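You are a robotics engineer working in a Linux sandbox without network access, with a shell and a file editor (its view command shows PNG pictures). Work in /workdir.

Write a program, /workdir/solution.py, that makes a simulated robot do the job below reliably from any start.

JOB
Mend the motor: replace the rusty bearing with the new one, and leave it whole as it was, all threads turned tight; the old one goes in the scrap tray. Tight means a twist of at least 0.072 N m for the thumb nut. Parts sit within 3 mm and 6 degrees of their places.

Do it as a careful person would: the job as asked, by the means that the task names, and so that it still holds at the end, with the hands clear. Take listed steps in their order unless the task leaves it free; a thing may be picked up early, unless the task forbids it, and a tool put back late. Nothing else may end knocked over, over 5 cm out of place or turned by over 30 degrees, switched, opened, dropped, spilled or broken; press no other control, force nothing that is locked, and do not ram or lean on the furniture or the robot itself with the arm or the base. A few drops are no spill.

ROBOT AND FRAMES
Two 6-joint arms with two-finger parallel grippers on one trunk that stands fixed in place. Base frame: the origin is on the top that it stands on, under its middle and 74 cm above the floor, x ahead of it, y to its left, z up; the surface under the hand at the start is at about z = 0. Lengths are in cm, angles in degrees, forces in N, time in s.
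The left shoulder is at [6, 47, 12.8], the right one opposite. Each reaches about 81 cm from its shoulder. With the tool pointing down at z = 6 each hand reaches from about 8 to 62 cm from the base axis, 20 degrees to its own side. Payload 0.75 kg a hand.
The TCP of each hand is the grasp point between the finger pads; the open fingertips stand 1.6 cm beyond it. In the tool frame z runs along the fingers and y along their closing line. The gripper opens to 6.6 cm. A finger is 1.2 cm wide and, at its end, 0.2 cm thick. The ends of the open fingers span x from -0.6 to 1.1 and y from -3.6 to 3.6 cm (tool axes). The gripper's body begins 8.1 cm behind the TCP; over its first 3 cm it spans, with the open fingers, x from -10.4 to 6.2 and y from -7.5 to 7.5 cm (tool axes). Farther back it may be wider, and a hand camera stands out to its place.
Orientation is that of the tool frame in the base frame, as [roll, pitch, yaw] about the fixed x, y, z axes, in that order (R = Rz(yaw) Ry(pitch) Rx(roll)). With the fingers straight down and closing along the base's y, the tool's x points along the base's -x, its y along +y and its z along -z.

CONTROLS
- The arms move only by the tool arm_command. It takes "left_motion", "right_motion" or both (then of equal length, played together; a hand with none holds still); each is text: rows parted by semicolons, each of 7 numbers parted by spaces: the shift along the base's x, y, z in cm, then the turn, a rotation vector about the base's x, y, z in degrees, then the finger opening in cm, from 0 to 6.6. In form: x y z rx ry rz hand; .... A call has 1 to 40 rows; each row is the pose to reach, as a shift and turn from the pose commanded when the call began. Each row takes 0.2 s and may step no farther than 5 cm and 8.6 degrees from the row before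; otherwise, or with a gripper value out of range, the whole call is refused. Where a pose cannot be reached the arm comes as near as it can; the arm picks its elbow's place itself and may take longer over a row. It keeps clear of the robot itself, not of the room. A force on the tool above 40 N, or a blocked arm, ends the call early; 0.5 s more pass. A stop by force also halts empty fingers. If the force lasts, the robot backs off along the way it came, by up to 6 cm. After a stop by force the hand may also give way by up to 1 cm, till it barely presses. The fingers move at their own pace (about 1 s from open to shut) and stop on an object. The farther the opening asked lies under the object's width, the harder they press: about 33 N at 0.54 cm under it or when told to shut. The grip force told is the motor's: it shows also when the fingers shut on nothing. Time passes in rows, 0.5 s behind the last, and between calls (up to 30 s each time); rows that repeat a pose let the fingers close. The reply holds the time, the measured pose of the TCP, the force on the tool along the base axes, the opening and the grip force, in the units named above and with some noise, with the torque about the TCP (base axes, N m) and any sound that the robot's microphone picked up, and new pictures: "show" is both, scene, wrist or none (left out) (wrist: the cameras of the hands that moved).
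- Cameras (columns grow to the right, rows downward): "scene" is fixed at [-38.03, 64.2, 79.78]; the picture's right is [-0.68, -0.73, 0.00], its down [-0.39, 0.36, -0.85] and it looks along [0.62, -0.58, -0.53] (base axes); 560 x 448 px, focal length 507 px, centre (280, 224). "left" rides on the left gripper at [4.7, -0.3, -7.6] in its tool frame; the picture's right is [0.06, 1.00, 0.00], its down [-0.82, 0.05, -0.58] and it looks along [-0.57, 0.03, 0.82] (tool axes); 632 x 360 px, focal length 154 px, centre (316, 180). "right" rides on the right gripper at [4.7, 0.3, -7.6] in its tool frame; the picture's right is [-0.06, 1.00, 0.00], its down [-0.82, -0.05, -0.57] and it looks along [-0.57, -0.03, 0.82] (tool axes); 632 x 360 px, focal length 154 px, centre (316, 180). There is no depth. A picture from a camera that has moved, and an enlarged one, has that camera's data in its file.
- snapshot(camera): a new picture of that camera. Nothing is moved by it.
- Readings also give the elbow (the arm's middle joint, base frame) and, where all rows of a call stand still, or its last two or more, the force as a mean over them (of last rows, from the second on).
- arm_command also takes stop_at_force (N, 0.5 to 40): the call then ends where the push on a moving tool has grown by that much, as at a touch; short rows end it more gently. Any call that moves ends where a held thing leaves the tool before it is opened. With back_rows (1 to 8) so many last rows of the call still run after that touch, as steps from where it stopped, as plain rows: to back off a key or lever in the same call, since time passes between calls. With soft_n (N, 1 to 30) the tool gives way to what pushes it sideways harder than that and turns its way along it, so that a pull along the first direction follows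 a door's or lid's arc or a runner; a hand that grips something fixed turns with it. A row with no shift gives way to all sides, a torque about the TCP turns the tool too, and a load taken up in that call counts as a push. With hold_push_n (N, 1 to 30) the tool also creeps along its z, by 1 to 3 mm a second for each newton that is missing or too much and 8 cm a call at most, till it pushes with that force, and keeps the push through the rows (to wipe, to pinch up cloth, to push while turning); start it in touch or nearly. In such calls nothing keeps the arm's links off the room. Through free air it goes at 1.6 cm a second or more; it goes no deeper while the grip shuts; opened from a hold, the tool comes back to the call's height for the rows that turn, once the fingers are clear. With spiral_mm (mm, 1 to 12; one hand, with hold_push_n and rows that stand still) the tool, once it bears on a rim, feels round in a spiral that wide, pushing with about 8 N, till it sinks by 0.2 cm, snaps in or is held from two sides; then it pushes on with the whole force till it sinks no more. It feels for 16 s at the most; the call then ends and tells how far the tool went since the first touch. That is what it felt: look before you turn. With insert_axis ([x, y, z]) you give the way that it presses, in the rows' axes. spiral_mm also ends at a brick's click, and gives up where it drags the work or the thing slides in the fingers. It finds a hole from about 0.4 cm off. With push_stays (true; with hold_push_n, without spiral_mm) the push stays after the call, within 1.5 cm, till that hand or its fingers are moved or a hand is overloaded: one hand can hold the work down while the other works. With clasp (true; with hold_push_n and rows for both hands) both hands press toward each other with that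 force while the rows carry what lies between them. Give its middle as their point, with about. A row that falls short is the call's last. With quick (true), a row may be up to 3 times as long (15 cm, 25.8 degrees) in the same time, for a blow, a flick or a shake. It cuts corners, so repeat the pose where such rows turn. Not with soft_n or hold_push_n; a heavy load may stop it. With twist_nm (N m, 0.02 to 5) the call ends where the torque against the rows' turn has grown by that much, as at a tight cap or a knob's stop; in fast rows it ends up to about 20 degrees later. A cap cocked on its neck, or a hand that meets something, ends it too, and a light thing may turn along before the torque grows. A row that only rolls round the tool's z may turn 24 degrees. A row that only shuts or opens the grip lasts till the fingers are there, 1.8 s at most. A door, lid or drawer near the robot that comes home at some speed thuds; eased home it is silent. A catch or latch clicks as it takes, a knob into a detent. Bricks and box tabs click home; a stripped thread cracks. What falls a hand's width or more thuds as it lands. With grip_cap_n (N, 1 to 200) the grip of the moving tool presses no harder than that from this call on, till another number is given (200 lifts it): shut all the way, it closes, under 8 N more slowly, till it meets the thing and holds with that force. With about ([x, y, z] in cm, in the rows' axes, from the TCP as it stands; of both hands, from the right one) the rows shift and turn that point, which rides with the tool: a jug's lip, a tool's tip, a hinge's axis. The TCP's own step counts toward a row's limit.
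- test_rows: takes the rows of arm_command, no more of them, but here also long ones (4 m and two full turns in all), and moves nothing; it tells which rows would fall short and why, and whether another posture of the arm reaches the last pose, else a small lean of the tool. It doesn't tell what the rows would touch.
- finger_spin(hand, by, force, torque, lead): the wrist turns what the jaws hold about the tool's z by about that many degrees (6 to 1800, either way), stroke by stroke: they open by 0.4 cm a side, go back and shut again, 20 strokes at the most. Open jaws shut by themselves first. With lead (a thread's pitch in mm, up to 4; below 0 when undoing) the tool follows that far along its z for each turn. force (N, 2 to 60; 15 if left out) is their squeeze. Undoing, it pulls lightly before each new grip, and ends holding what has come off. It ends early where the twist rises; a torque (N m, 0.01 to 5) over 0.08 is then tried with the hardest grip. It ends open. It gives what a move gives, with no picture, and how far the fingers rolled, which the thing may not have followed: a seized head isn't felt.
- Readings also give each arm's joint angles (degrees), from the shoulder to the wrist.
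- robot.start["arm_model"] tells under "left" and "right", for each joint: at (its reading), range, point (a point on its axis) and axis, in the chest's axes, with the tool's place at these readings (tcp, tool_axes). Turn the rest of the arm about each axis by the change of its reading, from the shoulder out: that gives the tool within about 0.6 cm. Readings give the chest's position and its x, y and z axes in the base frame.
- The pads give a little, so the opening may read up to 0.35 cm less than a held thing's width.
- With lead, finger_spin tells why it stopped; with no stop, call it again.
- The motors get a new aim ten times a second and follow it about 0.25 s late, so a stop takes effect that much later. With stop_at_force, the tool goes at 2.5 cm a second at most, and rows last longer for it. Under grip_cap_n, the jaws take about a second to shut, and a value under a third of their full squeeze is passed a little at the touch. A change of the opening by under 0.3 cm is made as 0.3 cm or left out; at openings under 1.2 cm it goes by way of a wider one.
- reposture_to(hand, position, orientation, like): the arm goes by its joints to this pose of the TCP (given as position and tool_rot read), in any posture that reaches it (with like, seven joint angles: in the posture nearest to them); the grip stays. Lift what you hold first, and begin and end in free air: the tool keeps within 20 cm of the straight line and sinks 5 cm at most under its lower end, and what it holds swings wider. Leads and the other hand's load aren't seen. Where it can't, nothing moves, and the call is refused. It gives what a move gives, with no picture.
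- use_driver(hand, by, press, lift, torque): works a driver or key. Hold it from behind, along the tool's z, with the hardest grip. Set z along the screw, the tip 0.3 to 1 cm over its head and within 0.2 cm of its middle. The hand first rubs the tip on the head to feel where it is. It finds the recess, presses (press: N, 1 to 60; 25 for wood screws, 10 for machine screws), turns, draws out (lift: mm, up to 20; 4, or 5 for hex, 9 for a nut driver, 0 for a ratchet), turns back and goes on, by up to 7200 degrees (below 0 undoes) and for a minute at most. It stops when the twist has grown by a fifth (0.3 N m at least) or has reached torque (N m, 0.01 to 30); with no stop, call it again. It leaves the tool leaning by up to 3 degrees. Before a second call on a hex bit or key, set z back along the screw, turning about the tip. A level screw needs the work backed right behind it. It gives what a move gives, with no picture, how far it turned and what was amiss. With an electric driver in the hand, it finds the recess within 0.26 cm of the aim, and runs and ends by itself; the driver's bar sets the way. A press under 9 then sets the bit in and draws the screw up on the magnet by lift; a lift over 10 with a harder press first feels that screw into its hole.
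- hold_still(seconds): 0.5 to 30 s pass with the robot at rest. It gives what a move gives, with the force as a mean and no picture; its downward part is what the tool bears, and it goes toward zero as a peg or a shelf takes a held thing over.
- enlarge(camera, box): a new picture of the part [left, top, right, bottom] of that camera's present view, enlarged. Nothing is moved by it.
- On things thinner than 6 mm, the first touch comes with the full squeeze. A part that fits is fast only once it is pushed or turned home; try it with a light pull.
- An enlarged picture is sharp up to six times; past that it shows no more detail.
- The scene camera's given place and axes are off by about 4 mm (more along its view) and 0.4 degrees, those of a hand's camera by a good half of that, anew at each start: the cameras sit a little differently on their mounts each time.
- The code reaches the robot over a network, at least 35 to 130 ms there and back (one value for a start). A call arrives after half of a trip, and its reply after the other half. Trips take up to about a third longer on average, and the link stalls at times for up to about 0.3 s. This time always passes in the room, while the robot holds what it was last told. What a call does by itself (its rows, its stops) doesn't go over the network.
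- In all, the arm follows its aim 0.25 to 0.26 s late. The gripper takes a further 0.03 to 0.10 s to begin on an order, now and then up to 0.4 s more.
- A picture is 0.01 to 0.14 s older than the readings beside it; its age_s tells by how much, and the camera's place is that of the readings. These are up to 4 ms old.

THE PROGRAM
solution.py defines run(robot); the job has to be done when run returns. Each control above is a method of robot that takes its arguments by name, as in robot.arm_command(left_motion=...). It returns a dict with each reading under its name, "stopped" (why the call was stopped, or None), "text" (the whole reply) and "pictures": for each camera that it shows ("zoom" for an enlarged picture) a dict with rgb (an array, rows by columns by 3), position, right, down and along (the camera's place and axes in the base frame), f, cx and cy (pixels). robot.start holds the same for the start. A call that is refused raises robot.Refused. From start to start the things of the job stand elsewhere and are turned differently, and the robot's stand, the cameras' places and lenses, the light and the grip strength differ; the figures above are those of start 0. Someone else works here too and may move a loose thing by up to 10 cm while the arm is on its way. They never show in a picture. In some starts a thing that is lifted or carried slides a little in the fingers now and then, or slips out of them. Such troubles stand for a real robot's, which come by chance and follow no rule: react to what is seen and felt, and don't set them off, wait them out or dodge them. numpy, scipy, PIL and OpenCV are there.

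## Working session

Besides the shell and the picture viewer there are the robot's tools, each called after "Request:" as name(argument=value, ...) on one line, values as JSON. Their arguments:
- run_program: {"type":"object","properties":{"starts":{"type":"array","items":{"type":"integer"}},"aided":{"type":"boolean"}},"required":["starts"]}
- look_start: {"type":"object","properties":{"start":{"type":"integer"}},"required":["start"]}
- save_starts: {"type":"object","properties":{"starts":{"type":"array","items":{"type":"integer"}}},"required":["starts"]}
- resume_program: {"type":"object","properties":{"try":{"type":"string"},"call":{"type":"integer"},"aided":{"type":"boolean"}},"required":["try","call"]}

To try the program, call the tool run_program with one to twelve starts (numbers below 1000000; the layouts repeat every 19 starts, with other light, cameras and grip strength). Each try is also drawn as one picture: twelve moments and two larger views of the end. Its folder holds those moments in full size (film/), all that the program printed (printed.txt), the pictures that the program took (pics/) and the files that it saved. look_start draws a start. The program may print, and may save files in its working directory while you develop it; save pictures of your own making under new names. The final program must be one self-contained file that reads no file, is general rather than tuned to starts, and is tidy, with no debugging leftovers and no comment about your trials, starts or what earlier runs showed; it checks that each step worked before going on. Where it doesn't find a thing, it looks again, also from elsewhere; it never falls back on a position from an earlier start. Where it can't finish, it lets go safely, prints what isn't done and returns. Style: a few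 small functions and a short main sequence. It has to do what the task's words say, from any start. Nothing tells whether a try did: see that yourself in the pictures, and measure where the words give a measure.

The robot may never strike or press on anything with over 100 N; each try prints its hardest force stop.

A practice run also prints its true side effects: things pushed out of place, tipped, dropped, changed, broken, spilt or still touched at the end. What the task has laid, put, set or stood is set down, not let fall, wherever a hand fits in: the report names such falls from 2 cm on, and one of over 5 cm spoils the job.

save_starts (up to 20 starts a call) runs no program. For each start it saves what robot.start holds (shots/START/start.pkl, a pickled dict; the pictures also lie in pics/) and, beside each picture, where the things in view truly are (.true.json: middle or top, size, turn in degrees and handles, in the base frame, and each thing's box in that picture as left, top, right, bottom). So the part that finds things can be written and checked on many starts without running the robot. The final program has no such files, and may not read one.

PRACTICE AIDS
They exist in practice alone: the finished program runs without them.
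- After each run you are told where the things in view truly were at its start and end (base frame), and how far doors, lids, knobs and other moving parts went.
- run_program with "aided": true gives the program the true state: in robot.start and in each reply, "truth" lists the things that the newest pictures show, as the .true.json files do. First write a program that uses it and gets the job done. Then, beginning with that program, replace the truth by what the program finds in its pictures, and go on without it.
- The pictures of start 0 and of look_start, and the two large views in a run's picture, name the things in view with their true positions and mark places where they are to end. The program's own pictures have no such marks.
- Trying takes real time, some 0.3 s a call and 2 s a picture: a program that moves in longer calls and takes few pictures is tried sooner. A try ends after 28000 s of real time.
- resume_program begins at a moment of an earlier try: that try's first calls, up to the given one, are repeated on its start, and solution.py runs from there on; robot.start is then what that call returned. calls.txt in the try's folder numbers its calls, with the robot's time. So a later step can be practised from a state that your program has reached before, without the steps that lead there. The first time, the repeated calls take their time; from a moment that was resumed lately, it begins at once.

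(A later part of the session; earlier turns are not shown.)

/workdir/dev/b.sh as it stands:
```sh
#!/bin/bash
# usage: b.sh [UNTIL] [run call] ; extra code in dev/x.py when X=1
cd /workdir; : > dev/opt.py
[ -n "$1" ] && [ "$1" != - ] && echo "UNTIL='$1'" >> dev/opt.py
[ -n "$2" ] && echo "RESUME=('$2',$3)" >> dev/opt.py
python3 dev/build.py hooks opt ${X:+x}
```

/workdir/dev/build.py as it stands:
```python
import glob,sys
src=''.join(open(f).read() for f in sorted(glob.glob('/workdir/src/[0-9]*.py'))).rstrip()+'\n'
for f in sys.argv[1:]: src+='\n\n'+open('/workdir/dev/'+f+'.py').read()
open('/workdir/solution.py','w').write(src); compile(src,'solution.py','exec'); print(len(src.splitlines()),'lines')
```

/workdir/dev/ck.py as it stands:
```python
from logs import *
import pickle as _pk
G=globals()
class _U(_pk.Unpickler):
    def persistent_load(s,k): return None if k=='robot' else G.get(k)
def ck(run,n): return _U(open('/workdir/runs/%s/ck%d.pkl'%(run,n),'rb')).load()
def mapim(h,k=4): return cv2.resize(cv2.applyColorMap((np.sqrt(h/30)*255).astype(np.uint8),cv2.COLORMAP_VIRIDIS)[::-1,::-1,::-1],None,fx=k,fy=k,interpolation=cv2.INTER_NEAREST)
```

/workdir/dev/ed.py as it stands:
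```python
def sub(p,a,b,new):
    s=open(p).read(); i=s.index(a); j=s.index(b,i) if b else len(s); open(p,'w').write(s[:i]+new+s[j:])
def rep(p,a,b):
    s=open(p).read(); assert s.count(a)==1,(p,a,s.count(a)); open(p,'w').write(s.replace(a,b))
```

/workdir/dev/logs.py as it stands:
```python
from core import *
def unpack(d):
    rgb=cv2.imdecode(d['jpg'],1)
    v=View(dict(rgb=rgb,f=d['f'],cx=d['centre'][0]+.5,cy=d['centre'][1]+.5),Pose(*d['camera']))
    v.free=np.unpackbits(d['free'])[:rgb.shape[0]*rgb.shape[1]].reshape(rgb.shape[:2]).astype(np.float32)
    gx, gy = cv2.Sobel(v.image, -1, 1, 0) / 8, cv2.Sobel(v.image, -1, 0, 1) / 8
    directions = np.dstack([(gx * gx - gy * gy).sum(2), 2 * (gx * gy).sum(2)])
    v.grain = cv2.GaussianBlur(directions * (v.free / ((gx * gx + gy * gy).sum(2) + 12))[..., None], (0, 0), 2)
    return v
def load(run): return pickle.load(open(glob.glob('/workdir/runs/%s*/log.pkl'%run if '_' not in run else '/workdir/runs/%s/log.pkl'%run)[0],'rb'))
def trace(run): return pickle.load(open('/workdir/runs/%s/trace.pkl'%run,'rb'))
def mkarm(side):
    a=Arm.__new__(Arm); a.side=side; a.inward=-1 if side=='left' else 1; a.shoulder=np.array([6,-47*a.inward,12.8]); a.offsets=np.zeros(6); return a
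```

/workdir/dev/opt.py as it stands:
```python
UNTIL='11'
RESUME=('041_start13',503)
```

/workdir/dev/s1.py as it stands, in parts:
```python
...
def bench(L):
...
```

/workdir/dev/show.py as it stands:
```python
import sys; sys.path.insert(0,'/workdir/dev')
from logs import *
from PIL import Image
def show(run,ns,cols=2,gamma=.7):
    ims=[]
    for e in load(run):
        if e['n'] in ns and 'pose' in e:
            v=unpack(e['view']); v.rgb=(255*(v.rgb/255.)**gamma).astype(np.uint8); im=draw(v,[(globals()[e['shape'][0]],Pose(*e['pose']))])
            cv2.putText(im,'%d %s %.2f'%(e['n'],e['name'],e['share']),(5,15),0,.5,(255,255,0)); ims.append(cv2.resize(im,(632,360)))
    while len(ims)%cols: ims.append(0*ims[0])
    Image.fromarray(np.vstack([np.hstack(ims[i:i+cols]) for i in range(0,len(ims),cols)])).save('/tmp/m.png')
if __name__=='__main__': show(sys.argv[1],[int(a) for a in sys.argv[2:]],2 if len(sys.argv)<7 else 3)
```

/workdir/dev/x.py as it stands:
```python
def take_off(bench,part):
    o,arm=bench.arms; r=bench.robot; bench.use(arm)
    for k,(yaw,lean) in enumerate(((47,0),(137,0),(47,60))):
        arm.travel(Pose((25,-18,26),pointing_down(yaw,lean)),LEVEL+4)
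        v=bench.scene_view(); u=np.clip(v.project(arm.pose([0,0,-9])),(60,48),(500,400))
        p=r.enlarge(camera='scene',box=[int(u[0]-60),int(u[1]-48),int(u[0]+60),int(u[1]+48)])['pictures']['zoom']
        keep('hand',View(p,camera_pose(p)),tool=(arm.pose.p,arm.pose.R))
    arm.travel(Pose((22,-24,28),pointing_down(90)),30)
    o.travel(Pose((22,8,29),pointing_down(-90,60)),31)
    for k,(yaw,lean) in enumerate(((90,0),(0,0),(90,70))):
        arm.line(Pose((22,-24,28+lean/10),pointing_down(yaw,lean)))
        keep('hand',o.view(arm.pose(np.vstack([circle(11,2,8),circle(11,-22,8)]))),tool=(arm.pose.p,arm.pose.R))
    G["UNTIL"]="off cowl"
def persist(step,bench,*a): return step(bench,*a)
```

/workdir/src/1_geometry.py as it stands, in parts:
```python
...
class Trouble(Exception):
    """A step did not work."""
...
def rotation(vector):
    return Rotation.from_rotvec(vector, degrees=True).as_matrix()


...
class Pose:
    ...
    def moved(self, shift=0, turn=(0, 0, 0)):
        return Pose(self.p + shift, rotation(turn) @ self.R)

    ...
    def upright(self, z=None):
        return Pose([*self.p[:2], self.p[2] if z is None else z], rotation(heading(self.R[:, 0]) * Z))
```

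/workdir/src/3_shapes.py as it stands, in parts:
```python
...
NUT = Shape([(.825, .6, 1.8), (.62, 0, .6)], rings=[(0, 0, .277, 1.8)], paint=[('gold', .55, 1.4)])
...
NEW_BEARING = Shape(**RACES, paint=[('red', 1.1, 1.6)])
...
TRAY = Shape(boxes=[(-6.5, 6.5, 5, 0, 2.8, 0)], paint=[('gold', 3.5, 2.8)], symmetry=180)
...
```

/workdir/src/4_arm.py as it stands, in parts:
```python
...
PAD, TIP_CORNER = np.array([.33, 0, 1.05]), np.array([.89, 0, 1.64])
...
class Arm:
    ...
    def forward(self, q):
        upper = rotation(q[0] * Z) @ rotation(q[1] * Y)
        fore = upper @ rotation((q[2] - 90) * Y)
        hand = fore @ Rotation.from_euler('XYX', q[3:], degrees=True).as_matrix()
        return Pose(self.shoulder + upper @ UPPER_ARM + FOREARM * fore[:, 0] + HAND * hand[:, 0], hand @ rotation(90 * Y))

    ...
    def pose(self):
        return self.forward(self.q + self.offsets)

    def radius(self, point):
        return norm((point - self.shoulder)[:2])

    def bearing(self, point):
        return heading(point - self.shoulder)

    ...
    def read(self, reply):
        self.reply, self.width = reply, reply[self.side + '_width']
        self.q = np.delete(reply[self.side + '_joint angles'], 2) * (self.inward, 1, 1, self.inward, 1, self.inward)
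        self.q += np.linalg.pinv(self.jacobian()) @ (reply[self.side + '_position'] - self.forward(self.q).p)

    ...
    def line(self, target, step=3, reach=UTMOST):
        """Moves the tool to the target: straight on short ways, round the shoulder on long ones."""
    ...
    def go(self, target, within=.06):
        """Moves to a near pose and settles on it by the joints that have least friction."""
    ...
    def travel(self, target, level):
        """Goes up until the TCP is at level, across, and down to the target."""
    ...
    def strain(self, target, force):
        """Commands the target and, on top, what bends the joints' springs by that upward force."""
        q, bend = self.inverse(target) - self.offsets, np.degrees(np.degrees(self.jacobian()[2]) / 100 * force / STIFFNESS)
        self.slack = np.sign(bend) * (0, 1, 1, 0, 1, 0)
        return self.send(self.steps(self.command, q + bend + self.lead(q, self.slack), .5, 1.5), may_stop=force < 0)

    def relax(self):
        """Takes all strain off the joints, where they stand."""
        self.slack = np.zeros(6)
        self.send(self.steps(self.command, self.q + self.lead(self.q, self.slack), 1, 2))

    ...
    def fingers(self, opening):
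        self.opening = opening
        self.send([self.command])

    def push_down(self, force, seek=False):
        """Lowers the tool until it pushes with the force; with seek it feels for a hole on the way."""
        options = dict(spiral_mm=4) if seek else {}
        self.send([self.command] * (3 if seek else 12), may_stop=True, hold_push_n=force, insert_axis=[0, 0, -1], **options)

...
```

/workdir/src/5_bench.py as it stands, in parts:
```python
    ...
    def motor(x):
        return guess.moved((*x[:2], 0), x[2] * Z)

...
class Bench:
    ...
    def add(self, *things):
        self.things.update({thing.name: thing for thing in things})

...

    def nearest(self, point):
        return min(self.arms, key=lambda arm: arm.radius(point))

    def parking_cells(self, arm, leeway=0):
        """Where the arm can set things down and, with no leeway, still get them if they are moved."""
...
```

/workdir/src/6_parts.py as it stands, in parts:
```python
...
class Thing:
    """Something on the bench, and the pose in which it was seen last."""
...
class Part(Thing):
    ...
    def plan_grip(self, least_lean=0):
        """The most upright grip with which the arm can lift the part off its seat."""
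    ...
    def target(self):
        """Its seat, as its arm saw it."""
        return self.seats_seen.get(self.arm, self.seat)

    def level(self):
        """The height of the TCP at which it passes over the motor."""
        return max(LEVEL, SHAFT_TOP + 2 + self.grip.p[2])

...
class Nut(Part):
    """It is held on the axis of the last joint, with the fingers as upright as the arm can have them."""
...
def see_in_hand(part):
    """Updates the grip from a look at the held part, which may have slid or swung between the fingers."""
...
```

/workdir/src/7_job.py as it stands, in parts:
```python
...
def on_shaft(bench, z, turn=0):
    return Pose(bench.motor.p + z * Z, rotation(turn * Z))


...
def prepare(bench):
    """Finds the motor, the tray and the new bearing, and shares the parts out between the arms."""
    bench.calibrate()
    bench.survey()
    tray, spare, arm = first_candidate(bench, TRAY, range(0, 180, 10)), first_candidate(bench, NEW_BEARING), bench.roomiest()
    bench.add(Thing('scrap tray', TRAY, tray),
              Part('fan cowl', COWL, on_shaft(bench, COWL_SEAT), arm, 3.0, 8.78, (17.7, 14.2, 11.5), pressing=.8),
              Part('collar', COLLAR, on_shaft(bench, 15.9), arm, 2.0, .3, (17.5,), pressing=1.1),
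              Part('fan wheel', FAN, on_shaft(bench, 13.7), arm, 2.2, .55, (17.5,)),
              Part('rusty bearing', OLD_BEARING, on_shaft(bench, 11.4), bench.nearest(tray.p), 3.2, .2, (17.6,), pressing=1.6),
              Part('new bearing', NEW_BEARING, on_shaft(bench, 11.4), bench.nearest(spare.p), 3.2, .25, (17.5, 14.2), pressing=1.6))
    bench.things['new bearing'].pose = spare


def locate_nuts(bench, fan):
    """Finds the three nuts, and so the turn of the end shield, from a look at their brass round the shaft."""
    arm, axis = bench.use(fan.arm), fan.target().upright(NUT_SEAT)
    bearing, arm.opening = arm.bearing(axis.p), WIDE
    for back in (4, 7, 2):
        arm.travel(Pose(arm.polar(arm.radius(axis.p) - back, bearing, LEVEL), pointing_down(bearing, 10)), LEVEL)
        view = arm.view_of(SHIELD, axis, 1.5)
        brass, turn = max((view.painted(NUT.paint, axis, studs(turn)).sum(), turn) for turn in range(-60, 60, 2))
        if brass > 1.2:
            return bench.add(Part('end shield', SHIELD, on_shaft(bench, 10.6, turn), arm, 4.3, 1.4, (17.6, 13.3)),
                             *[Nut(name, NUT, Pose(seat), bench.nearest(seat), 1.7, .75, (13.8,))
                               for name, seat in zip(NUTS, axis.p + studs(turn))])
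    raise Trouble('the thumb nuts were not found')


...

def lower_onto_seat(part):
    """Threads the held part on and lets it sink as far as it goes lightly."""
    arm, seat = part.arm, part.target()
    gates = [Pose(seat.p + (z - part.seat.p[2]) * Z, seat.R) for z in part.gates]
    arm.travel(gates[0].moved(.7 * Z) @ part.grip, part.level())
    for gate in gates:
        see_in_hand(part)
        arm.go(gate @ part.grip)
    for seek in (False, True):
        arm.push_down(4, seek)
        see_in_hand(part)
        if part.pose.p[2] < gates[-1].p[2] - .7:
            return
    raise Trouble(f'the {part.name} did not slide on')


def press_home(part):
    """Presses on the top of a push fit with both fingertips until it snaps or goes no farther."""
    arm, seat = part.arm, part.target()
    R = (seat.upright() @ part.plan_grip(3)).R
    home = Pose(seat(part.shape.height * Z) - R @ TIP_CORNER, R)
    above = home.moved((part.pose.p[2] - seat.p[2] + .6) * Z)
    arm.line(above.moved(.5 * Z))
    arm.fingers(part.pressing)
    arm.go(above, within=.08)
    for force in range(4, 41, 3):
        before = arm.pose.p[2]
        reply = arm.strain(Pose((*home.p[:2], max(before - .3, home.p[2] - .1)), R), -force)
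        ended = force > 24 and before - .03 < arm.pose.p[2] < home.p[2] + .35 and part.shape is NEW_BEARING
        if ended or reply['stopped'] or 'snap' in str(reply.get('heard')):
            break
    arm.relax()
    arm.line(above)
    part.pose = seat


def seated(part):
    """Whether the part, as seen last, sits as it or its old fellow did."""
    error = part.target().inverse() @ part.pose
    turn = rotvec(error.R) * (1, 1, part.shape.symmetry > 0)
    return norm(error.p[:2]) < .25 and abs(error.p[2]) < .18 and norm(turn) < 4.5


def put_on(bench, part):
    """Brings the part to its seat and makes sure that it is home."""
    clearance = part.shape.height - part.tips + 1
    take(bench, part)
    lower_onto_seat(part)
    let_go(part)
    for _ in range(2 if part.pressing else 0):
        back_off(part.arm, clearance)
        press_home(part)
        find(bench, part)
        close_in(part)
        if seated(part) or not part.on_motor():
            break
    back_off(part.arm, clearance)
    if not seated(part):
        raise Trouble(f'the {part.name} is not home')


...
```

```bash
cd /workdir && cat > dev/l.sh <<'E'
#!/bin/bash
# l.sh RUN [from] [to] [grep]
awk -v a=${2:-0} -v b=${3:-99999} '$1>=a && $1<=b' /workdir/runs/$1/log.txt | grep -E "${4:-.}" | sed 's/the commanded pose is now the measured one//; s/(the readings are from after the stop)//; s/  */ /g; s/\[ /[/g; s/arm_command stopped in//; s/ thumb nut//' | cut -c1-180
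E
chmod +x dev/l.sh; dev/l.sh 042_start13
```

```text
 503 0.0 ===== 11 fit the new bearing
 509 715.7 look new bearing r 2 [17.88 -1.68 0.1 ] tilt [-0.3 -0.4] yaw -0.0 0.88/1.00 rel [1.63 -0.95 5.44] w4.47 true [17.5, -2.3] foot 0.0 tilt 0 yaw 57.0
 511 717.1 look new bearing r 2 [17.88 -1.7 0.12] tilt [-0.4 -0.5] yaw -0.0 0.86/1.00 rel [1.68 -0. 4.89] w4.47 true [17.5, -2.3] foot 0.0 tilt 0 yaw 57.0
 513 718.6 look new bearing r 0.5 [17.91 -1.7 0.1 ] tilt [-0.4 -0.4] yaw -0.0 0.87/1.00 rel [1.3 -0.17 2.41] w4.47 true [17.5, -2.3] foot 0.0 tilt 0 yaw 57.0
 515 720.8 grasp [17.85 -1.81 2.14] F [-0.9 -2.3 2.9] w3.09
 517 722.0 look new bearing r 0.4 [17.89 -2.16 1.13] tilt [-0.5 0.6] yaw -0.2 0.78/1.00 rel [0.71 -0.02 1.93] w3.09 true [17.5, -2.8] foot 1.0 tilt 1 yaw 57.0
 523 729.7 look new bearing r 0.4 [35.5 4.49 18.35] tilt [-0.7 -1.7] yaw 0.1 0.83/1.00 rel [0.71 -0.02 1.93] w3.09 true [35.2, 4.3] foot 18.2 tilt 1 yaw 58.0
 526 731.6 look new bearing r 0.4 [35.38 4.27 17.71] tilt [-0.4 -0.5] yaw 0.2 0.81/1.00 rel [0.71 -0.02 1.93] w3.09 true [35.1, 4.1] foot 17.6 tilt 0 yaw 58.0
 537 744.2 push_down [35.37 4.29 15.84] F [-0.9 -3. 4.8] w3.09
 538 744.2 look new bearing r 0.4 [35.44 4.41 13.79] tilt [-0.6 -1.6] yaw -0.1 0.82/0.92 rel [0.71 -0.02 1.94] w3.09 true [35.1, 4.1] foot 13.7 tilt 1 yaw 57.0
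 539 761.5 STOP  row 3 (right hand): it sank and bears again, or is held from two sides; 
 539 761.5 SPIRAL ['the right tool went since the first touch: [0.08, 0.14, -0.44]']
 541 763.5 push_down [35.46 4.43 15.32] F [-1.6 -3.8 9.4] w3.09
 542 763.5 look new bearing r 0.4 [35.37 4.26 13.53] tilt [3.6 4.3] yaw 0.2 0.67/0.92 rel [0.91 -0.02 1.57] w3.09 true [35.1, 4.1] foot 13.2 tilt 6 yaw 56.0
 545 767.0 look new bearing r 0.6 [35.35 4.21 13.57] tilt [3.8 4.5] yaw 0.3 0.68/0.92 rel [0.83 -0.03 1.53] w4.47 true [35.1, 4.1] foot 13.2 tilt 6 yaw 56.0
 551 774.0 strain -4 17.18 [35.4 4.34 17.09] F [1.7 4.2 11.2] w1.60
 552 775.2 strain -7 16.79 [35.38 4.32 16.95] F [0.6 1.9 11.2] w1.60
 553 776.3 strain -10 16.65 [35.28 4.19 16.59] F [3.3 6.7 17.6] w1.60
 554 777.3 strain -13 16.29 [35.28 4.16 16.53] F [6.7 13.8 24.8] w1.60
 555 778.3 strain -16 16.23 [35.28 4.16 16.52] F [7.7 14. 24.8] w1.60
 556 779.4 strain -19 16.22 [35.28 4.16 16.51] F [6.5 13.2 23.4] w1.60
 557 780.4 strain -22 16.21 [35.27 4.15 16.5 ] F [8.3 16.4 27.1] w1.60
 558 781.4 STOP  row 2 (right hand): the force on the tool passed its limit at 40 N ; 
 560 783.4 strain -25 16.20 [35.23 4.14 16.51] F [-3.5 -3.5 3.7] w1.57
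 564 786.2 look* new bearing r 2 [35.33 4.23 13.03] tilt [-2. -3.6] yaw 0.0 0.92/0.92 rel [1.52 -0.04 3.43] w4.47 true [35.0, 4.0] foot 12.8 tilt 4 yaw 55.0
 566 790.2 look new bearing r 2 [35.31 4.2 13.03] tilt [-2.2 -3.6] yaw 0.0 0.95/0.92 rel [1.87 0.16 4.85] w4.47 true [35.0, 4.0] foot 12.8 tilt 4 yaw 55.0
 568 791.6 look new bearing r 0.5 [35.34 4.26 13.01] tilt [-2.2 -3.5] yaw 0.0 0.86/0.92 rel [1.03 0.08 2.62] w4.47 true [35.0, 4.0] foot 12.8 tilt 4 yaw 55.0
 574 797.7 strain -4 16.71 [35.4 4.38 16.52] F [3. 5.3 8.9] w1.57
 575 798.9 strain -7 16.22 [35.4 4.37 16.5 ] F [1.4 4.8 13.9] w1.57
 576 800.0 strain -10 16.20 [35.39 4.36 16.49] F [8.4 15.6 22.3] w1.57
 577 801.0 strain -13 16.19 [35.35 4.27 16.5 ] F [6.1 11.7 19.6] w1.57
 578 802.0 strain -16 16.20 [35.35 4.26 16.48] F [11.4 21.4 28.7] w1.57
 579 803.1 strain -19 16.18 [35.34 4.25 16.46] F [9.6 18.8 27.6] w1.57
 580 804.2 STOP  row 2 (right hand): the force on the tool passed its limit at 40 N ; 
 582 806.2 strain -22 16.16 [35.31 4.18 16.47] F [-1.2 -1.5 5.1] w1.60
 586 808.9 look new bearing r 2 [35.29 4.2 12.98] tilt [-1.7 -2.8] yaw -0.0 0.89/0.92 rel [1.57 0.15 3.47] w4.47 true [35.0, 4.0] foot 12.7 tilt 3 yaw 55.0
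 588 810.2 look new bearing r 2 [35.32 4.22 12.97] tilt [-2.1 -3.3] yaw -0.1 0.95/0.92 rel [1.8 -0.02 4.84] w4.47 true [35.0, 4.0] foot 12.7 tilt 3 yaw 55.0
 590 811.5 look new bearing r 0.5 [35.35 4.22 12.95] tilt [-2.1 -3.2] yaw -0.1 0.86/0.92 rel [1.27 -0.02 2.87] w4.47 true [35.0, 4.0] foot 12.7 tilt 3 yaw 55.0
 591 812.7 TROUBLE the new bearing is not home
 596 816.4 look new bearing r 2 [35.31 4.18 12.95] tilt [-2.2 -3.4] yaw -0.1 0.96/0.92 rel [2.18 0.05 4.81] w4.47 true [35.0, 4.0] foot 12.7 tilt 3 yaw 55.0
 598 818.0 look new bearing r 0.5 [35.37 4.25 12.95] tilt [-1.9 -3.2] yaw -0.1 0.90/0.92 rel [0.8 0.04 2.41] w4.47 true [35.0, 4.0] foot 12.7 tilt 3 yaw 55.0
 601 821.0 grasp [35.27 4.19 15.08] F [9. 12.8 3.4] w3.09
 602 822.8 strain 8 15.58 [35.28 4.19 15.39] F [-5.7 -11.4 -17.6] w3.09
 603 823.6 strain 8 16.08 [35.3 4.18 15.65] F [-7.6 -13.7 -17. ] w3.09
 604 824.7 strain 8 16.58 [35.35 4.39 16.62] F [-2.9 -7.1 -8.7] w3.09
 605 825.7 strain 8 17.08 [35.36 4.41 17.16] F [-4.2 -7.8 -9.5] w3.09
 607 827.2 look new bearing r 0.4 [35.37 4.41 19.22] tilt [-0.3 -2.4] yaw -0.4 0.80/1.00 rel [0.87 -0.01 2. ] w3.09 true [35.1, 4.2] foot 19.0 tilt 2 yaw 54.0
 609 828.3 look new bearing r 0.4 [35.3 4.21 18.51] tilt [-0.4 -0.6] yaw -0.2 0.82/1.00 rel [0.88 -0.01 1.99] w3.09 true [35.0, 4.0] foot 18.4 tilt 0 yaw 54.0
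 616 833.6 look new bearing r 0.4 [35.28 4.2 17.57] tilt [0.2 0.2] yaw 0.3 0.82/1.00 rel [0.88 -0.01 1.99] w3.09 true [35.0, 4.0] foot 17.4 tilt 1 yaw 54.0
 628 847.0 push_down [35.33 4.26 15.6 ] F [-3. -3.8 7.1] w3.09
 629 847.0 look new bearing r 0.4 [35.37 4.28 13.44] tilt [0.5 0.4] yaw -0.1 0.76/0.92 rel [0.9 -0.01 1.97] w3.09 true [35.0, 4.0] foot 13.3 tilt 1 yaw 53.0
 632 849.4 look new bearing r 0.6 [35.34 4.25 13.47] tilt [0.7 0.6] yaw -0.1 0.77/0.92 rel [0.93 -0.03 1.93] w4.47 true [35.0, 4.0] foot 13.3 tilt 1 yaw 53.0
 637 854.9 strain -4 17.33 [35.49 4.24 16.73] F [-1.6 -3.4 2.6] w1.60
 638 856.4 strain -7 16.43 [35.46 4.23 16.45] F [3.5 4.7 16.2] w1.57
 639 857.4 strain -10 16.15 [35.44 4.17 16.23] F [6.4 10.6 22.3] w1.57
 640 858.4 strain -13 15.93 [35.44 4.17 16.2 ] F [4.5 8.6 20.3] w1.57
 641 859.4 strain -16 15.90 [35.43 4.15 16.16] F [10.1 18. 29.2] w1.57
 642 860.5 strain -19 15.86 [35.42 4.11 16.13] F [7.2 10. 25.1] w1.57
 643 861.5 strain -22 15.83 [35.33 3.96 15.95] F [4.8 9.7 25.3] w1.57
 644 862.6 strain -25 15.65 [35.14 3.72 15.32] F [7.4 14.1 30.8] w1.64
 645 863.9 STOP  row 3 (right hand): the force on the tool passed its limit at 40 N ; 
 647 865.9 strain -28 15.02 [35.1 3.68 15.06] F [-1.3 -2.3 4.5] w1.57
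 651 869.4 look new bearing r 2 [35.32 4.23 11.59] tilt [-1.6 -2.4] yaw -0.0 0.97/0.92 rel [2.14 0.01 4.73] w4.47 true [35.0, 4.0] foot 11.4 tilt 2 yaw 45.0
 653 870.8 look new bearing r 0.5 [35.38 4.23 11.57] tilt [-1.6 -2.2] yaw -0.0 0.84/0.75 rel [0.86 0.12 2.52] w4.47 true [35.0, 4.0] foot 11.4 tilt 2 yaw 45.0
```

```bash
cd /workdir/dev && cat > /tmp/a.py <<'E'
import sys; sys.path.insert(0,'/workdir/dev')
from ck import *
b,k,n=ck('041_start13',503)
arm=b.arms[1]
for t in trace('042_start13'):
    if 526<t['n']<540 or 549<t['n']<559 or 622<t['n']<646:
        p=arm.forward(t['q1']+arm.offsets); c=arm.forward(t['c1']+arm.offsets)
        e=(t['c1']-t['q1']); tip=p(TIP_CORNER)-b.things['new bearing'].target().p; tip=rotation(-arm.bearing(p.p)*Z)@tip
        print(t['n'],t['by'][:2],p.p,'tip',tip,'lean %.1f'%(np.degrees(np.arccos(-p.R[2,2]))),'e',e[[0,1,2,3,4]],t['F'])
for run in ['041_start%d'%s for s in (0,6,7,11,13,15)]:
    T=trace(run); out=[]
    for t in T:
        if t['opt']==['hold_push_n','insert_axis']:
            a=mkarm(t['side']); p0,p1=a.forward(t['q0']),a.forward(t['q1']); out.append([a.radius(p0.p),*(rotation(-a.bearing(p0.p)*Z)@(p1.p-p0.p))])
    print(run,np.array(out).T)
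E
python3 /tmp/a.py; python3 show.py 042_start13 538 566 629 651
```

```text
527 ['follow', 'line'] [35.33  4.23 16.36] tip [-0.22  0.02  2.95] lean 22.0 e [ 0.02 -2.64  0.28  0.19 -0.42] [8.5, 15.0, 2.4]
528 ['follow', 'go'] [35.24  4.13 15.93] tip [-0.37  0.06  2.52] lean 21.7 e [ 0.05 -2.61 -0.5   0.    0.31] [4.1, 6.3, -2.4]
529 ['follow', 'go'] [35.18  4.15 16.5 ] tip [-0.38  0.12  3.09] lean 21.7 e [-0.13 -2.59 -0.53 -0.01 -0.18] [-2.6, -2.7, -5.9]
530 ['follow', 'go'] [35.47  4.26 16.74] tip [-0.12 -0.08  3.34] lean 22.4 e [-0.04 -2.6  -0.21 -0.11 -0.16] [8.3, 13.6, 3.3]
531 ['follow', 'go'] [35.32  4.16 16.24] tip [-0.3  -0.01  2.83] lean 21.9 e [ 0.12 -2.59 -0.29  0.08  0.19] [9.9, 14.6, 2.4]
532 ['follow', 'go'] [35.2   4.03 16.14] tip [-0.48  0.05  2.74] lean 21.4 e [ 0.1  -2.57 -1.01 -0.02  0.24] [-1.0, -1.0, -5.6]
533 ['follow', 'go'] [35.24  4.11 16.33] tip [-0.38  0.04  2.93] lean 21.7 e [ 0.11 -2.59 -1.   -0.02 -0.12] [0.6, 2.1, -2.6]
534 ['follow', 'go'] [35.28  4.17 16.44] tip [-0.31  0.04  3.04] lean 21.9 e [ 0.11 -2.57 -0.88 -0.02 -0.21] [2.6, 3.4, -2.1]
537 ['push_down', 'new'] [35.37  4.29 15.84] tip [-0.1   0.02  2.44] lean 23.7 e [ 0.   -0.01 -0.02  0.   -0.01] [6.6, 10.5, 7.9]
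550 ['follow', 'go'] [35.44  4.41 17.48] tip [0.02 0.   4.07] lean 22.9 e [-0.17 -2.39 -0.2   0.17 -0.07] [8.6, 14.5, 4.2]
551 ['strain', 'new'] [35.4   4.34 17.09] tip [-0.07  0.01  3.68] lean 22.7 e [ 0.03  0.17  0.31 -0.3   0.29] [1.7, 4.2, 11.2]
552 ['strain', 'new'] [35.38  4.32 16.95] tip [-0.1   0.01  3.55] lean 22.7 e [-0.04  0.65  0.9  -0.21  0.29] [0.6, 1.9, 11.2]
553 ['strain', 'new'] [35.28  4.19 16.59] tip [-0.28  0.03  3.19] lean 22.2 e [-0.06  1.03  0.89 -0.3   0.42] [3.3, 6.7, 17.6]
554 ['strain', 'new'] [35.28  4.16 16.53] tip [-0.3   0.01  3.13] lean 22.5 e [-0.15  1.7   1.16 -0.12  0.74] [6.7, 13.8, 24.8]
555 ['strain', 'new'] [35.28  4.16 16.52] tip [-0.3   0.01  3.12] lean 22.6 e [-0.14  2.18  1.37 -0.14  1.2 ] [7.7, 14.0, 24.8]
556 ['strain', 'new'] [35.28  4.16 16.51] tip [-0.3   0.01  3.11] lean 22.6 e [-0.17  2.57  1.63 -0.15  1.59] [6.5, 13.2, 23.4]
557 ['strain', 'new'] [35.27  4.15 16.5 ] tip [-0.31  0.01  3.1 ] lean 22.6 e [-0.18  2.95  1.91 -0.22  1.92] [8.3, 16.4, 27.1]
623 ['follow', 'go'] [35.3   4.19 16.53] tip [-0.24  0.01  3.12] lean 23.2 e [ 0.09 -2.7  -0.55 -0.11 -0.14] [-0.7, -0.8, -5.5]
624 ['follow', 'go'] [35.38  4.34 16.59] tip [-0.05  0.01  3.18] lean 23.7 e [ 0.09 -2.72 -0.54 -0.11 -0.02] [5.9, 9.5, 0.5]
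625 ['follow', 'go'] [35.29  4.25 16.52] tip [-0.19  0.04  3.12] lean 23.3 e [ 0.09 -2.73 -0.53 -0.21  0.04] [3.9, 6.5, -2.8]
628 ['push_down', 'new'] [35.33  4.26 15.6 ] tip [-0.1   0.01  2.19] lean 24.9 e [0. 0. 0. 0. 0.] [7.3, 11.1, 5.9]
630 ['relax', 'let_go'] [35.33  4.26 15.6 ] tip [-0.1   0.01  2.19] lean 24.9 e [ 0.03 -1.17 -0.35 -0.08 -0.06] [-2.0, -1.2, 3.0]
631 ['fingers', 'let_go'] [35.31  4.27 15.6 ] tip [-0.11  0.04  2.19] lean 24.9 e [ 0.04 -1.17 -0.35 -0.18 -0.06] [-1.2, -2.1, -1.1]
633 ['follow', 'line'] [35.31  4.16 17.56] tip [-0.22 -0.03  4.15] lean 24.4 e [ 0.02 -2.22 -0.99  0.12  0.16] [-1.9, -4.2, -5.1]
634 ['follow', 'line'] [35.39  4.41 18.07] tip [-0.    0.04  4.67] lean 23.1 e [-0.18 -0.29 -0.98  0.31  0.17] [-8.3, -12.9, -4.9]
635 ['fingers', 'press_home'] [35.42  4.43 18.06] tip [0.02 0.04 4.66] lean 23.0 e [-0.01 -0.42 -0.75 -0.16  0.01] [-6.2, -9.1, -2.9]
636 ['follow', 'go'] [35.47  4.45 17.63] tip [0.07 0.01 4.22] lean 23.0 e [ 0.02 -0.44 -0.42 -0.15  0.04] [2.3, 5.6, 4.5]
637 ['strain', 'new'] [35.49  4.24 16.73] tip [-0.13 -0.13  3.33] lean 22.2 e [ 0.08 -0.14  0.   -0.08  0.39] [-1.6, -3.4, 2.6]
638 ['strain', 'new'] [35.46  4.23 16.45] tip [-0.15 -0.11  3.05] lean 22.3 e [ 0.07  0.43  1.11 -0.18 -0.12] [3.5, 4.7, 16.2]
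639 ['strain', 'new'] [35.44  4.17 16.23] tip [-0.22 -0.12  2.82] lean 22.5 e [ 0.05  1.08  0.99 -0.2   0.49] [6.4, 10.6, 22.3]
640 ['strain', 'new'] [35.44  4.17 16.2 ] tip [-0.2  -0.12  2.79] lean 22.7 e [ 0.02  1.65  1.27 -0.2   0.9 ] [4.5, 8.6, 20.3]
641 ['strain', 'new'] [35.43  4.15 16.16] tip [-0.22 -0.12  2.76] lean 22.7 e [-0.05  2.06  1.49 -0.07  1.29] [10.1, 18.0, 29.2]
642 ['strain', 'new'] [35.42  4.11 16.13] tip [-0.27 -0.14  2.73] lean 22.5 e [-0.04  2.44  1.83 -0.1   1.47] [7.2, 10.0, 25.1]
643 ['strain', 'new'] [35.33  3.96 15.95] tip [-0.46 -0.14  2.55] lean 22.0 e [-0.06  2.8   2.   -0.11  1.39] [4.8, 9.7, 25.3]
644 ['strain', 'new'] [35.14  3.72 15.32] tip [-0.8  -0.1   1.93] lean 21.0 e [-0.11  3.12  1.74 -0.17  1.28] [7.4, 14.1, 30.8]
041_start0 [[32.71 36.96 26.67 31.97 30.33 27.43 38.67 27.14]
 [-0.05  0.51  0.01  0.06  0.37  0.05 -0.    0.06]
 [-0.04  0.08 -0.    0.02  0.01 -0.12  0.03  0.  ]
 [-0.67 -0.58 -0.84 -0.79 -0.4  -0.67 -1.   -0.86]]
041_start6 [[37.39 42.18 30.99 43.1  45.41 37.67 46.56 34.81]
 [ 0.08  0.16  0.08  0.07 -0.03  0.08  0.12 -0.  ]
 [-0.01  0.01  0.08 -0.    0.06  0.05 -0.02 -0.05]
 [-0.87 -0.52 -0.81 -1.02 -0.54 -0.78 -0.67 -0.39]]
041_start7 [[29.77 27.35 30.76 29.65 24.59 33.51 25.15 38.35 35.94]
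 [ 0.04  0.07  0.06  0.06 -0.01  0.05  0.09  0.21  0.18]
 [ 0.01 -0.06  0.11 -0.01 -0.03 -0.07 -0.02 -0.04 -0.05]
 [-0.84 -0.51 -0.36 -0.81 -0.77 -0.9  -0.55 -0.82 -0.7 ]]
041_start11 [[34.78 33.36 26.73 32.14 27.5  33.86 30.72 31.79]
 [ 0.07  0.    0.04  0.   -0.07  0.    0.01  0.08]
 [ 0.01 -0.    0.05  0.02 -0.02 -0.04  0.04  0.  ]
 [-0.97 -0.82 -0.7  -0.79 -0.9  -0.74 -0.62 -0.6 ]]
041_start13 [[34.68 35.91 24.86 34.91 28.95 38.21 44.61 44.35 37.92]
 [ 0.05  0.    0.01 -0.01  0.03  0.04  0.1   0.09  0.15]
 [-0.    0.01  0.04 -0.01  0.02  0.02  0.03  0.01 -0.02]
 [-0.91 -0.72 -0.78 -0.86 -0.78 -0.79 -0.75 -0.45 -0.64]]
041_start15 [[32.71 27.65 46.51 27.64 51.31 21.95 52.06 38.86]
 [ 0.07 -0.06  0.01 -0.03 -0.03  0.12  0.02  0.15]
 [ 0.02 -0.02  0.01  0.01 -0.02 -0.08 -0.03 -0.  ]
 [-0.69 -0.93 -0.64 -0.87 -0.87 -0.32 -0.7  -0.84]]
```

View /tmp/m.png

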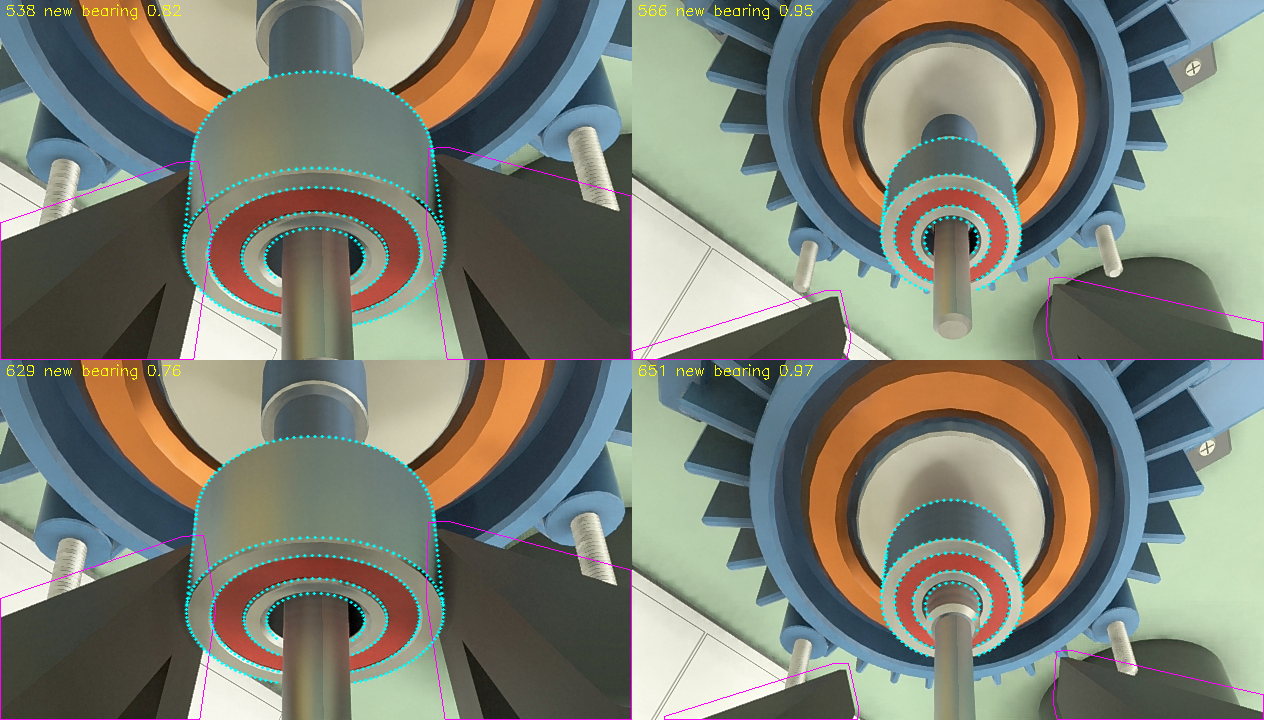

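```bash
cd /workdir && python3 - <<'E'
import json,glob,numpy as np
for s in range(19):
    T={}
    for f in glob.glob(f'shots/{s}/**/*.true.json',recursive=True):
        d=json.load(open(f)); d=d if isinstance(d,list) else d.get('things',d)
        for t in d:
            if isinstance(t,dict): T.setdefault(t['name'],t)
    g=lambda k:np.array((T[k].get('centre') or T[k].get('top'))[:2])
    r=lambda p:(round(np.hypot(p[0]-6,p[1]-47)),round(np.hypot(p[0]-6,p[1]+47)))
    try: print(s,'motor',g('fan cowl'),r(g('fan cowl')),'bearing',g('new bearing'),r(g('new bearing')),'tray',g('scrap tray'),r(g('scrap tray')))
    except Exception as e: print(s,e,list(T))
E
```

```text
0 motor [25. -1.] (52, 50) bearing [ 9.5 -6.6] (54, 41) tray [ 22.8 -25.6] (75, 27)
1 motor [30.  4.] (49, 56) bearing [ 26.3 -12.2] (63, 40) tray [ 37.4 -21.8] (76, 40)
2 motor [25.  4.] (47, 54) bearing [  4.1 -19.2] (66, 28) tray [ 31.2 -19.5] (71, 37)
3 motor [30.  4.] (49, 56) bearing [ 24.8 -10.1] (60, 41) tray [ 36.6 -18. ] (72, 42)
4 motor [30. -1.] (54, 52) bearing [10.6 -2. ] (49, 45) tray [ 29.6 -19.4] (70, 36)
5 motor [35.  4.] (52, 59) bearing [20.4 -3.3] (52, 46) tray [ 28.6 -24.4] (75, 32)
6 motor [35. -1.] (56, 54) bearing [ 44.2 -11. ] (69, 52) tray [ 33.  -25.4] (77, 35)
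7 motor [20.  4.] (45, 53) bearing [22.4 17.4] (34, 66) tray [ 25.9 -15. ] (65, 38)
8 motor [30.  4.] (49, 56) bearing [ 26.4 -14.2] (65, 39) tray [ 33.1 -34.3] (86, 30)
9 motor [30.  4.] (49, 56) bearing [ 38.1 -12.7] (68, 47) tray [ 35.7 -26.6] (79, 36)
10 motor [30. -1.] (54, 52) bearing [ 26.  -15.6] (66, 37) tray [ 15.6 -12.7] (60, 36)
11 motor [25.  4.] (47, 54) bearing [ 23.8 -13.4] (63, 38) tray [ -0.2 -16.7] (64, 31)
12 motor [35. -1.] (56, 54) bearing [ 39.6 -17.8] (73, 45) tray [ 15.9 -10.9] (59, 37)
13 motor [35.  4.] (52, 59) bearing [17.5 -2.3] (51, 46) tray [ 39.5 -14.5] (70, 47)
14 motor [30.  4.] (49, 56) bearing [ 31.7 -12. ] (64, 43) tray [ 21.3 -20.6] (69, 31)
15 motor [35. -6.] (60, 50) bearing [ 42.6 -17.3] (74, 47) tray [13.5 -9.1] (57, 39)
16 motor [30.  4.] (49, 56) bearing [36.1 -9.1] (64, 48) tray [ 15. -10.] (58, 38)
17 motor [25.  4.] (47, 54) bearing [ 27.  -14.9] (65, 38) tray [ 35.1 -33.5] (86, 32)
18 motor [30.  4.] (49, 56) bearing [22.5 16.2] (35, 65) tray [ 28.7 -33.4] (84, 26)
```

```bash
cd /workdir && cat > /tmp/e.py <<'E'
exec(open('dev/ed.py').read())
S,A,B,P,J='src/3_shapes.py','src/4_arm.py','src/5_bench.py','src/6_parts.py','src/7_job.py'
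rep(B,'''    def nearest(self, point):
        return min(self.arms, key=lambda arm: arm.radius(point))
''','''    def nearest(self, point):
        """The arm that best reaches both the point and the motor."""
        return min(self.arms, key=lambda arm: max(arm.radius(point), arm.radius(self.motor.p)))
''')
rep(J,"Nut(name, NUT, Pose(seat), bench.nearest(seat),","Nut(name, NUT, Pose(seat), bench.nearest(seat),")
rep(B,'''    def nearest(self, point):
        """The arm that best reaches both the point and the motor."""
        return min(self.arms, key=lambda arm: max(arm.radius(point), arm.radius(self.motor.p)))
''','''    def nearest(self, *poses):
        """The arm that best reaches all the poses."""
        return min(self.arms, key=lambda arm: max(arm.radius(pose.p) for pose in poses))
''')
rep(J,"bench.nearest(seat),","bench.nearest(Pose(seat)),")
rep(J,'''    bench.add(Thing('scrap tray', TRAY, tray),''','''    seat = on_shaft(bench, 11.4)
    bench.add(Thing('scrap tray', TRAY, tray),''')
rep(J,"OLD_BEARING, on_shaft(bench, 11.4), bench.nearest(tray.p),","OLD_BEARING, seat, bench.nearest(seat, tray),")
rep(J,"NEW_BEARING, on_shaft(bench, 11.4), bench.nearest(spare.p),","NEW_BEARING, seat, bench.nearest(seat, spare),")
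sub(J,"def lower_onto_seat(part):","def seated(part):",'''def lower_onto_seat(part):
    """Threads the held part on and lets it sink as far as it goes lightly."""
    arm, seat = part.arm, part.target()
    *gates, last = [Pose(seat.p + (z - part.seat.p[2]) * Z, seat.R) for z in part.gates]
    arm.travel([*gates, last][0].moved(.7 * Z) @ part.grip, part.level())
    see_in_hand(part)
    for gate in gates:
        arm.go(gate @ part.grip)
        see_in_hand(part)
    for seek in (False, False, True):
        arm.go(last @ part.grip)
        arm.push_down(4, seek)
        see_in_hand(part)
        if part.pose.p[2] < last.p[2] - .7:
            return
        last = last.moved(np.clip(.7 * (seat.p - part.pose.p) * (X + Y), -.15, .15))
    raise Trouble(f'the {part.name} did not slide on')


def press_home(part):
    """Presses on the top of a push fit with both fingertips, on its high side if it is cocked, until it goes no farther."""
    arm, seat = part.arm, part.target()
    R = (seat.upright() @ part.plan_grip(3)).R
    uphill = np.clip(-4 * part.pose.R[:, 2] * (X + Y), -.25, .25) * (part.shape is NEW_BEARING)
    above = Pose(part.pose((part.shape.height + .4) * Z) + uphill - R @ TIP_CORNER, R)
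    home, aim = seat.p[2] + part.shape.height - (R @ TIP_CORNER)[2], above.p[:2]
    arm.line(above.moved(.6 * Z))
    arm.fingers(part.pressing)
    arm.go(above)
    for force in range(4, 41, 3):
        before = arm.pose.p
        aim = np.clip(aim + .7 * (above.p - before)[:2], above.p[:2] - .4, above.p[:2] + .4)
        reply = arm.strain(Pose((*aim, max(before[2] - .3, home - .1)), R), -force)
        ended = force > 24 and before[2] - .03 < arm.pose.p[2] < home + .35 and part.shape is NEW_BEARING
        if ended or reply['stopped'] or 'snap' in str(reply.get('heard')):
            break
    arm.relax()
    part.pose = Pose(seat.p + np.clip(arm.pose.p[2] - home - .15, 0, 2.5) * Z, seat.R)
    arm.line(above.moved(.3 * Z))


''')
rep(J,"range(2 if part.pressing else 0)","range(3 if part.pressing else 0)")
E
python3 /tmp/e.py; dev/b.sh 11 041_start13 503
```

```text
1375 lines
```

Request:
resume_program(try="041_start13", call=503, aided=true)

```text
start 13: the program ran to its end; ended at 783 s after 75 calls; force stops 1, the hardest at 40 N; side effects: none; picture: runs/043_start13/film.png
truly, at the start (base frame, cm): new bearing middle [17.5, -2.3, 0.8], turned 57.0 degrees; fan wheel middle [35.0, 4.0, 14.8], turned -90.0 degrees; fan cowl middle [35.0, 4.0, 14.3], turned -90.0 degrees; scrap tray top [39.5, -14.5, 0.4], turned 36.0 degrees; scrap tray middle [39.5, -14.5, 1.4], turned 36.0 degrees; leaflet middle [62.2, 6.3, 13.3], turned -88.0 degrees
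truly, at the end (base frame, cm): new bearing middle [35.0, 4.0, 12.2], turned 62.0 degrees; end shield middle [50.2, 38.8, 1.5], turned -43.0 degrees; fan wheel middle [17.6, 24.9, 1.1], turned -96.0 degrees; thumb nut middle [12.6, 12.5, 0.9], turned -130.0 degrees; thumb nut middle [10.3, 18.0, 0.9], turned -138.0 degrees; thumb nut middle [22.9, -12.6, 0.9], turned -108.0 degrees; fan collar middle [19.2, 13.4, 0.6], turned -103.0 degrees; fan cowl middle [35.2, 27.8, 5.1], turned -67.0 degrees; rusty bearing middle [36.9, -15.1, 1.2], turned -90.0 degrees; scrap tray top [38.9, -14.2, 0.4], turned 35.0 degrees; scrap tray middle [38.9, -14.2, 1.4], turned 35.0 degrees; leaflet middle [62.2, 6.3, 13.3], turned -88.0 degrees
finished fit the new bearing 578 782.8
[]
```

```bash
cd /workdir && dev/l.sh 043_start13 520; dev/b.sh 11 041_start0 499
```

```text
 523 729.3 look new bearing r 0.4 [35.52 4.46 18.64] tilt [-0.8 -1.7] yaw 0.3 0.83/1.00 rel [0.72 -0.02 1.93] w3.09 true [35.2, 4.2] foot 18.5 tilt 1 yaw 58.0
 533 737.2 look new bearing r 0.4 [35.4 4.25 17.67] tilt [-0.1 -0.1] yaw -0.3 0.82/1.00 rel [0.73 -0.02 1.93] w3.09 true [35.1, 4.1] foot 17.5 tilt 0 yaw 57.0
 539 745.4 push_down [35.37 4.21 15.75] F [-0.9 -2.3 4.4] w3.09
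 540 745.4 look new bearing r 0.4 [35.44 4.32 13.68] tilt [0.1 -0.7] yaw 0.7 0.81/0.92 rel [0.74 -0.02 1.92] w3.09 true [35.1, 4.1] foot 13.6 tilt 0 yaw 58.0
 548 754.8 push_down [35.26 4.16 15.7 ] F [-2.8 -3.8 5.4] w3.09
 549 754.8 look new bearing r 0.4 [35.37 4.3 13.63] tilt [-0.6 -0.9] yaw -0.1 0.78/0.92 rel [0.74 -0.02 1.92] w3.09 true [35.0, 4.0] foot 13.5 tilt 0 yaw 57.0
 552 757.1 look new bearing r 0.6 [35.34 4.25 13.64] tilt [-0.4 -0.7] yaw -0.0 0.78/0.92 rel [0.75 0.05 1.9 ] w4.49 true [35.0, 4.0] foot 13.5 tilt 0 yaw 57.0
 560 766.0 strain -4 17.32 [35.42 4.23 16.89] F [-5.9 -7.3 3. ] w1.60
 561 767.2 strain -7 16.59 [35.48 4.35 16.58] F [4.2 7.8 16.5] w1.60
 562 768.2 strain -10 16.28 [35.42 4.25 16.3 ] F [0. -0.3 14.5] w1.60
 563 769.3 strain -13 16.00 [35.39 4.27 16.21] F [2.6 3.4 18.7] w1.60
 564 770.3 strain -16 15.91 [35.39 4.26 16.18] F [0.1 0.9 20.3] w1.60
 565 771.3 strain -19 15.88 [35.43 4.24 16.13] F [-2.7 -3.7 19. ] w1.60
 566 772.5 strain -22 15.83 [35.42 4.23 16.12] F [1.7 3.5 23.2] w1.60
 567 773.5 strain -25 15.82 [35.35 4.11 16.04] F [1.1 3.3 25.5] w1.60
 568 774.5 strain -28 15.74 [35.28 3.97 15.02] F [7.5 14.6 32.9] w1.62
 569 775.5 STOP  row 2 (right hand): the force on the tool passed its limit at 40 N ; 
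 571 777.5 strain -31 14.91 [35.25 3.96 15.06] F [-1.1 -2.1 4.9] w1.60
 575 780.2 look new bearing r 2 [35.34 4.2 11.56] tilt [-1.3 -1.8] yaw -0.0 0.98/0.92 rel [2.45 -0.06 5.3 ] w4.49 true [35.0, 4.0] foot 11.4 tilt 2 yaw 62.0
 577 781.8 look new bearing r 0.5 [35.36 4.25 11.56] tilt [-1.2 -1.7] yaw -0.0 0.86/0.75 rel [0.93 0.07 2.68] w4.49 true [35.0, 4.0] foot 11.4 tilt 2 yaw 62.0
1375 lines
```

Request:
resume_program(try="041_start0", call=499, aided=true)

```text
start 0: the program ran to its end; ended at 836 s after 168 calls; force stops 2, the hardest at 53 N; side effects: none; picture: runs/044_start0/film.png
truly, at the start (base frame, cm): new bearing middle [9.5, -6.6, 0.8], turned -85.0 degrees; fan wheel middle [25.0, -1.0, 14.8], turned -90.0 degrees; fan cowl middle [25.0, -1.0, 14.3], turned -90.0 degrees; scrap tray top [22.8, -25.6, 0.4], turned 146.0 degrees; scrap tray middle [22.8, -25.6, 1.4], turned 146.0 degrees; leaflet middle [49.1, -6.4, 13.3], turned -87.0 degrees
truly, at the end (base frame, cm): new bearing middle [25.0, -1.0, 12.2], turned -27.0 degrees; end shield middle [42.5, 34.0, 1.5], turned -40.0 degrees; fan wheel middle [9.9, 21.2, 1.1], turned -102.0 degrees; thumb nut middle [9.9, -14.6, 0.9], turned -83.0 degrees; thumb nut middle [-0.5, 17.6, 0.9], turned -131.0 degrees; fan collar middle [12.5, 10.6, 0.6], turned -100.0 degrees; fan cowl middle [27.6, 22.5, 5.1], turned -69.0 degrees; rusty bearing middle [22.9, -25.8, 1.2], turned -85.0 degrees; scrap tray top [22.8, -25.5, 0.4], turned 146.0 degrees; leaflet middle [49.1, -6.4, 13.3], turned -87.0 degrees; scrap tray middle [22.8, -25.5, 1.4], turned 146.0 degrees
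finished fit the new bearing 667 836.2
['528 the new bearing did not come up', '543 stopped in row 1 (right hand): the arm was blocked', '568 the new bearing did not come up', '589 stopped in row 1 (right hand): the force on the to']
```

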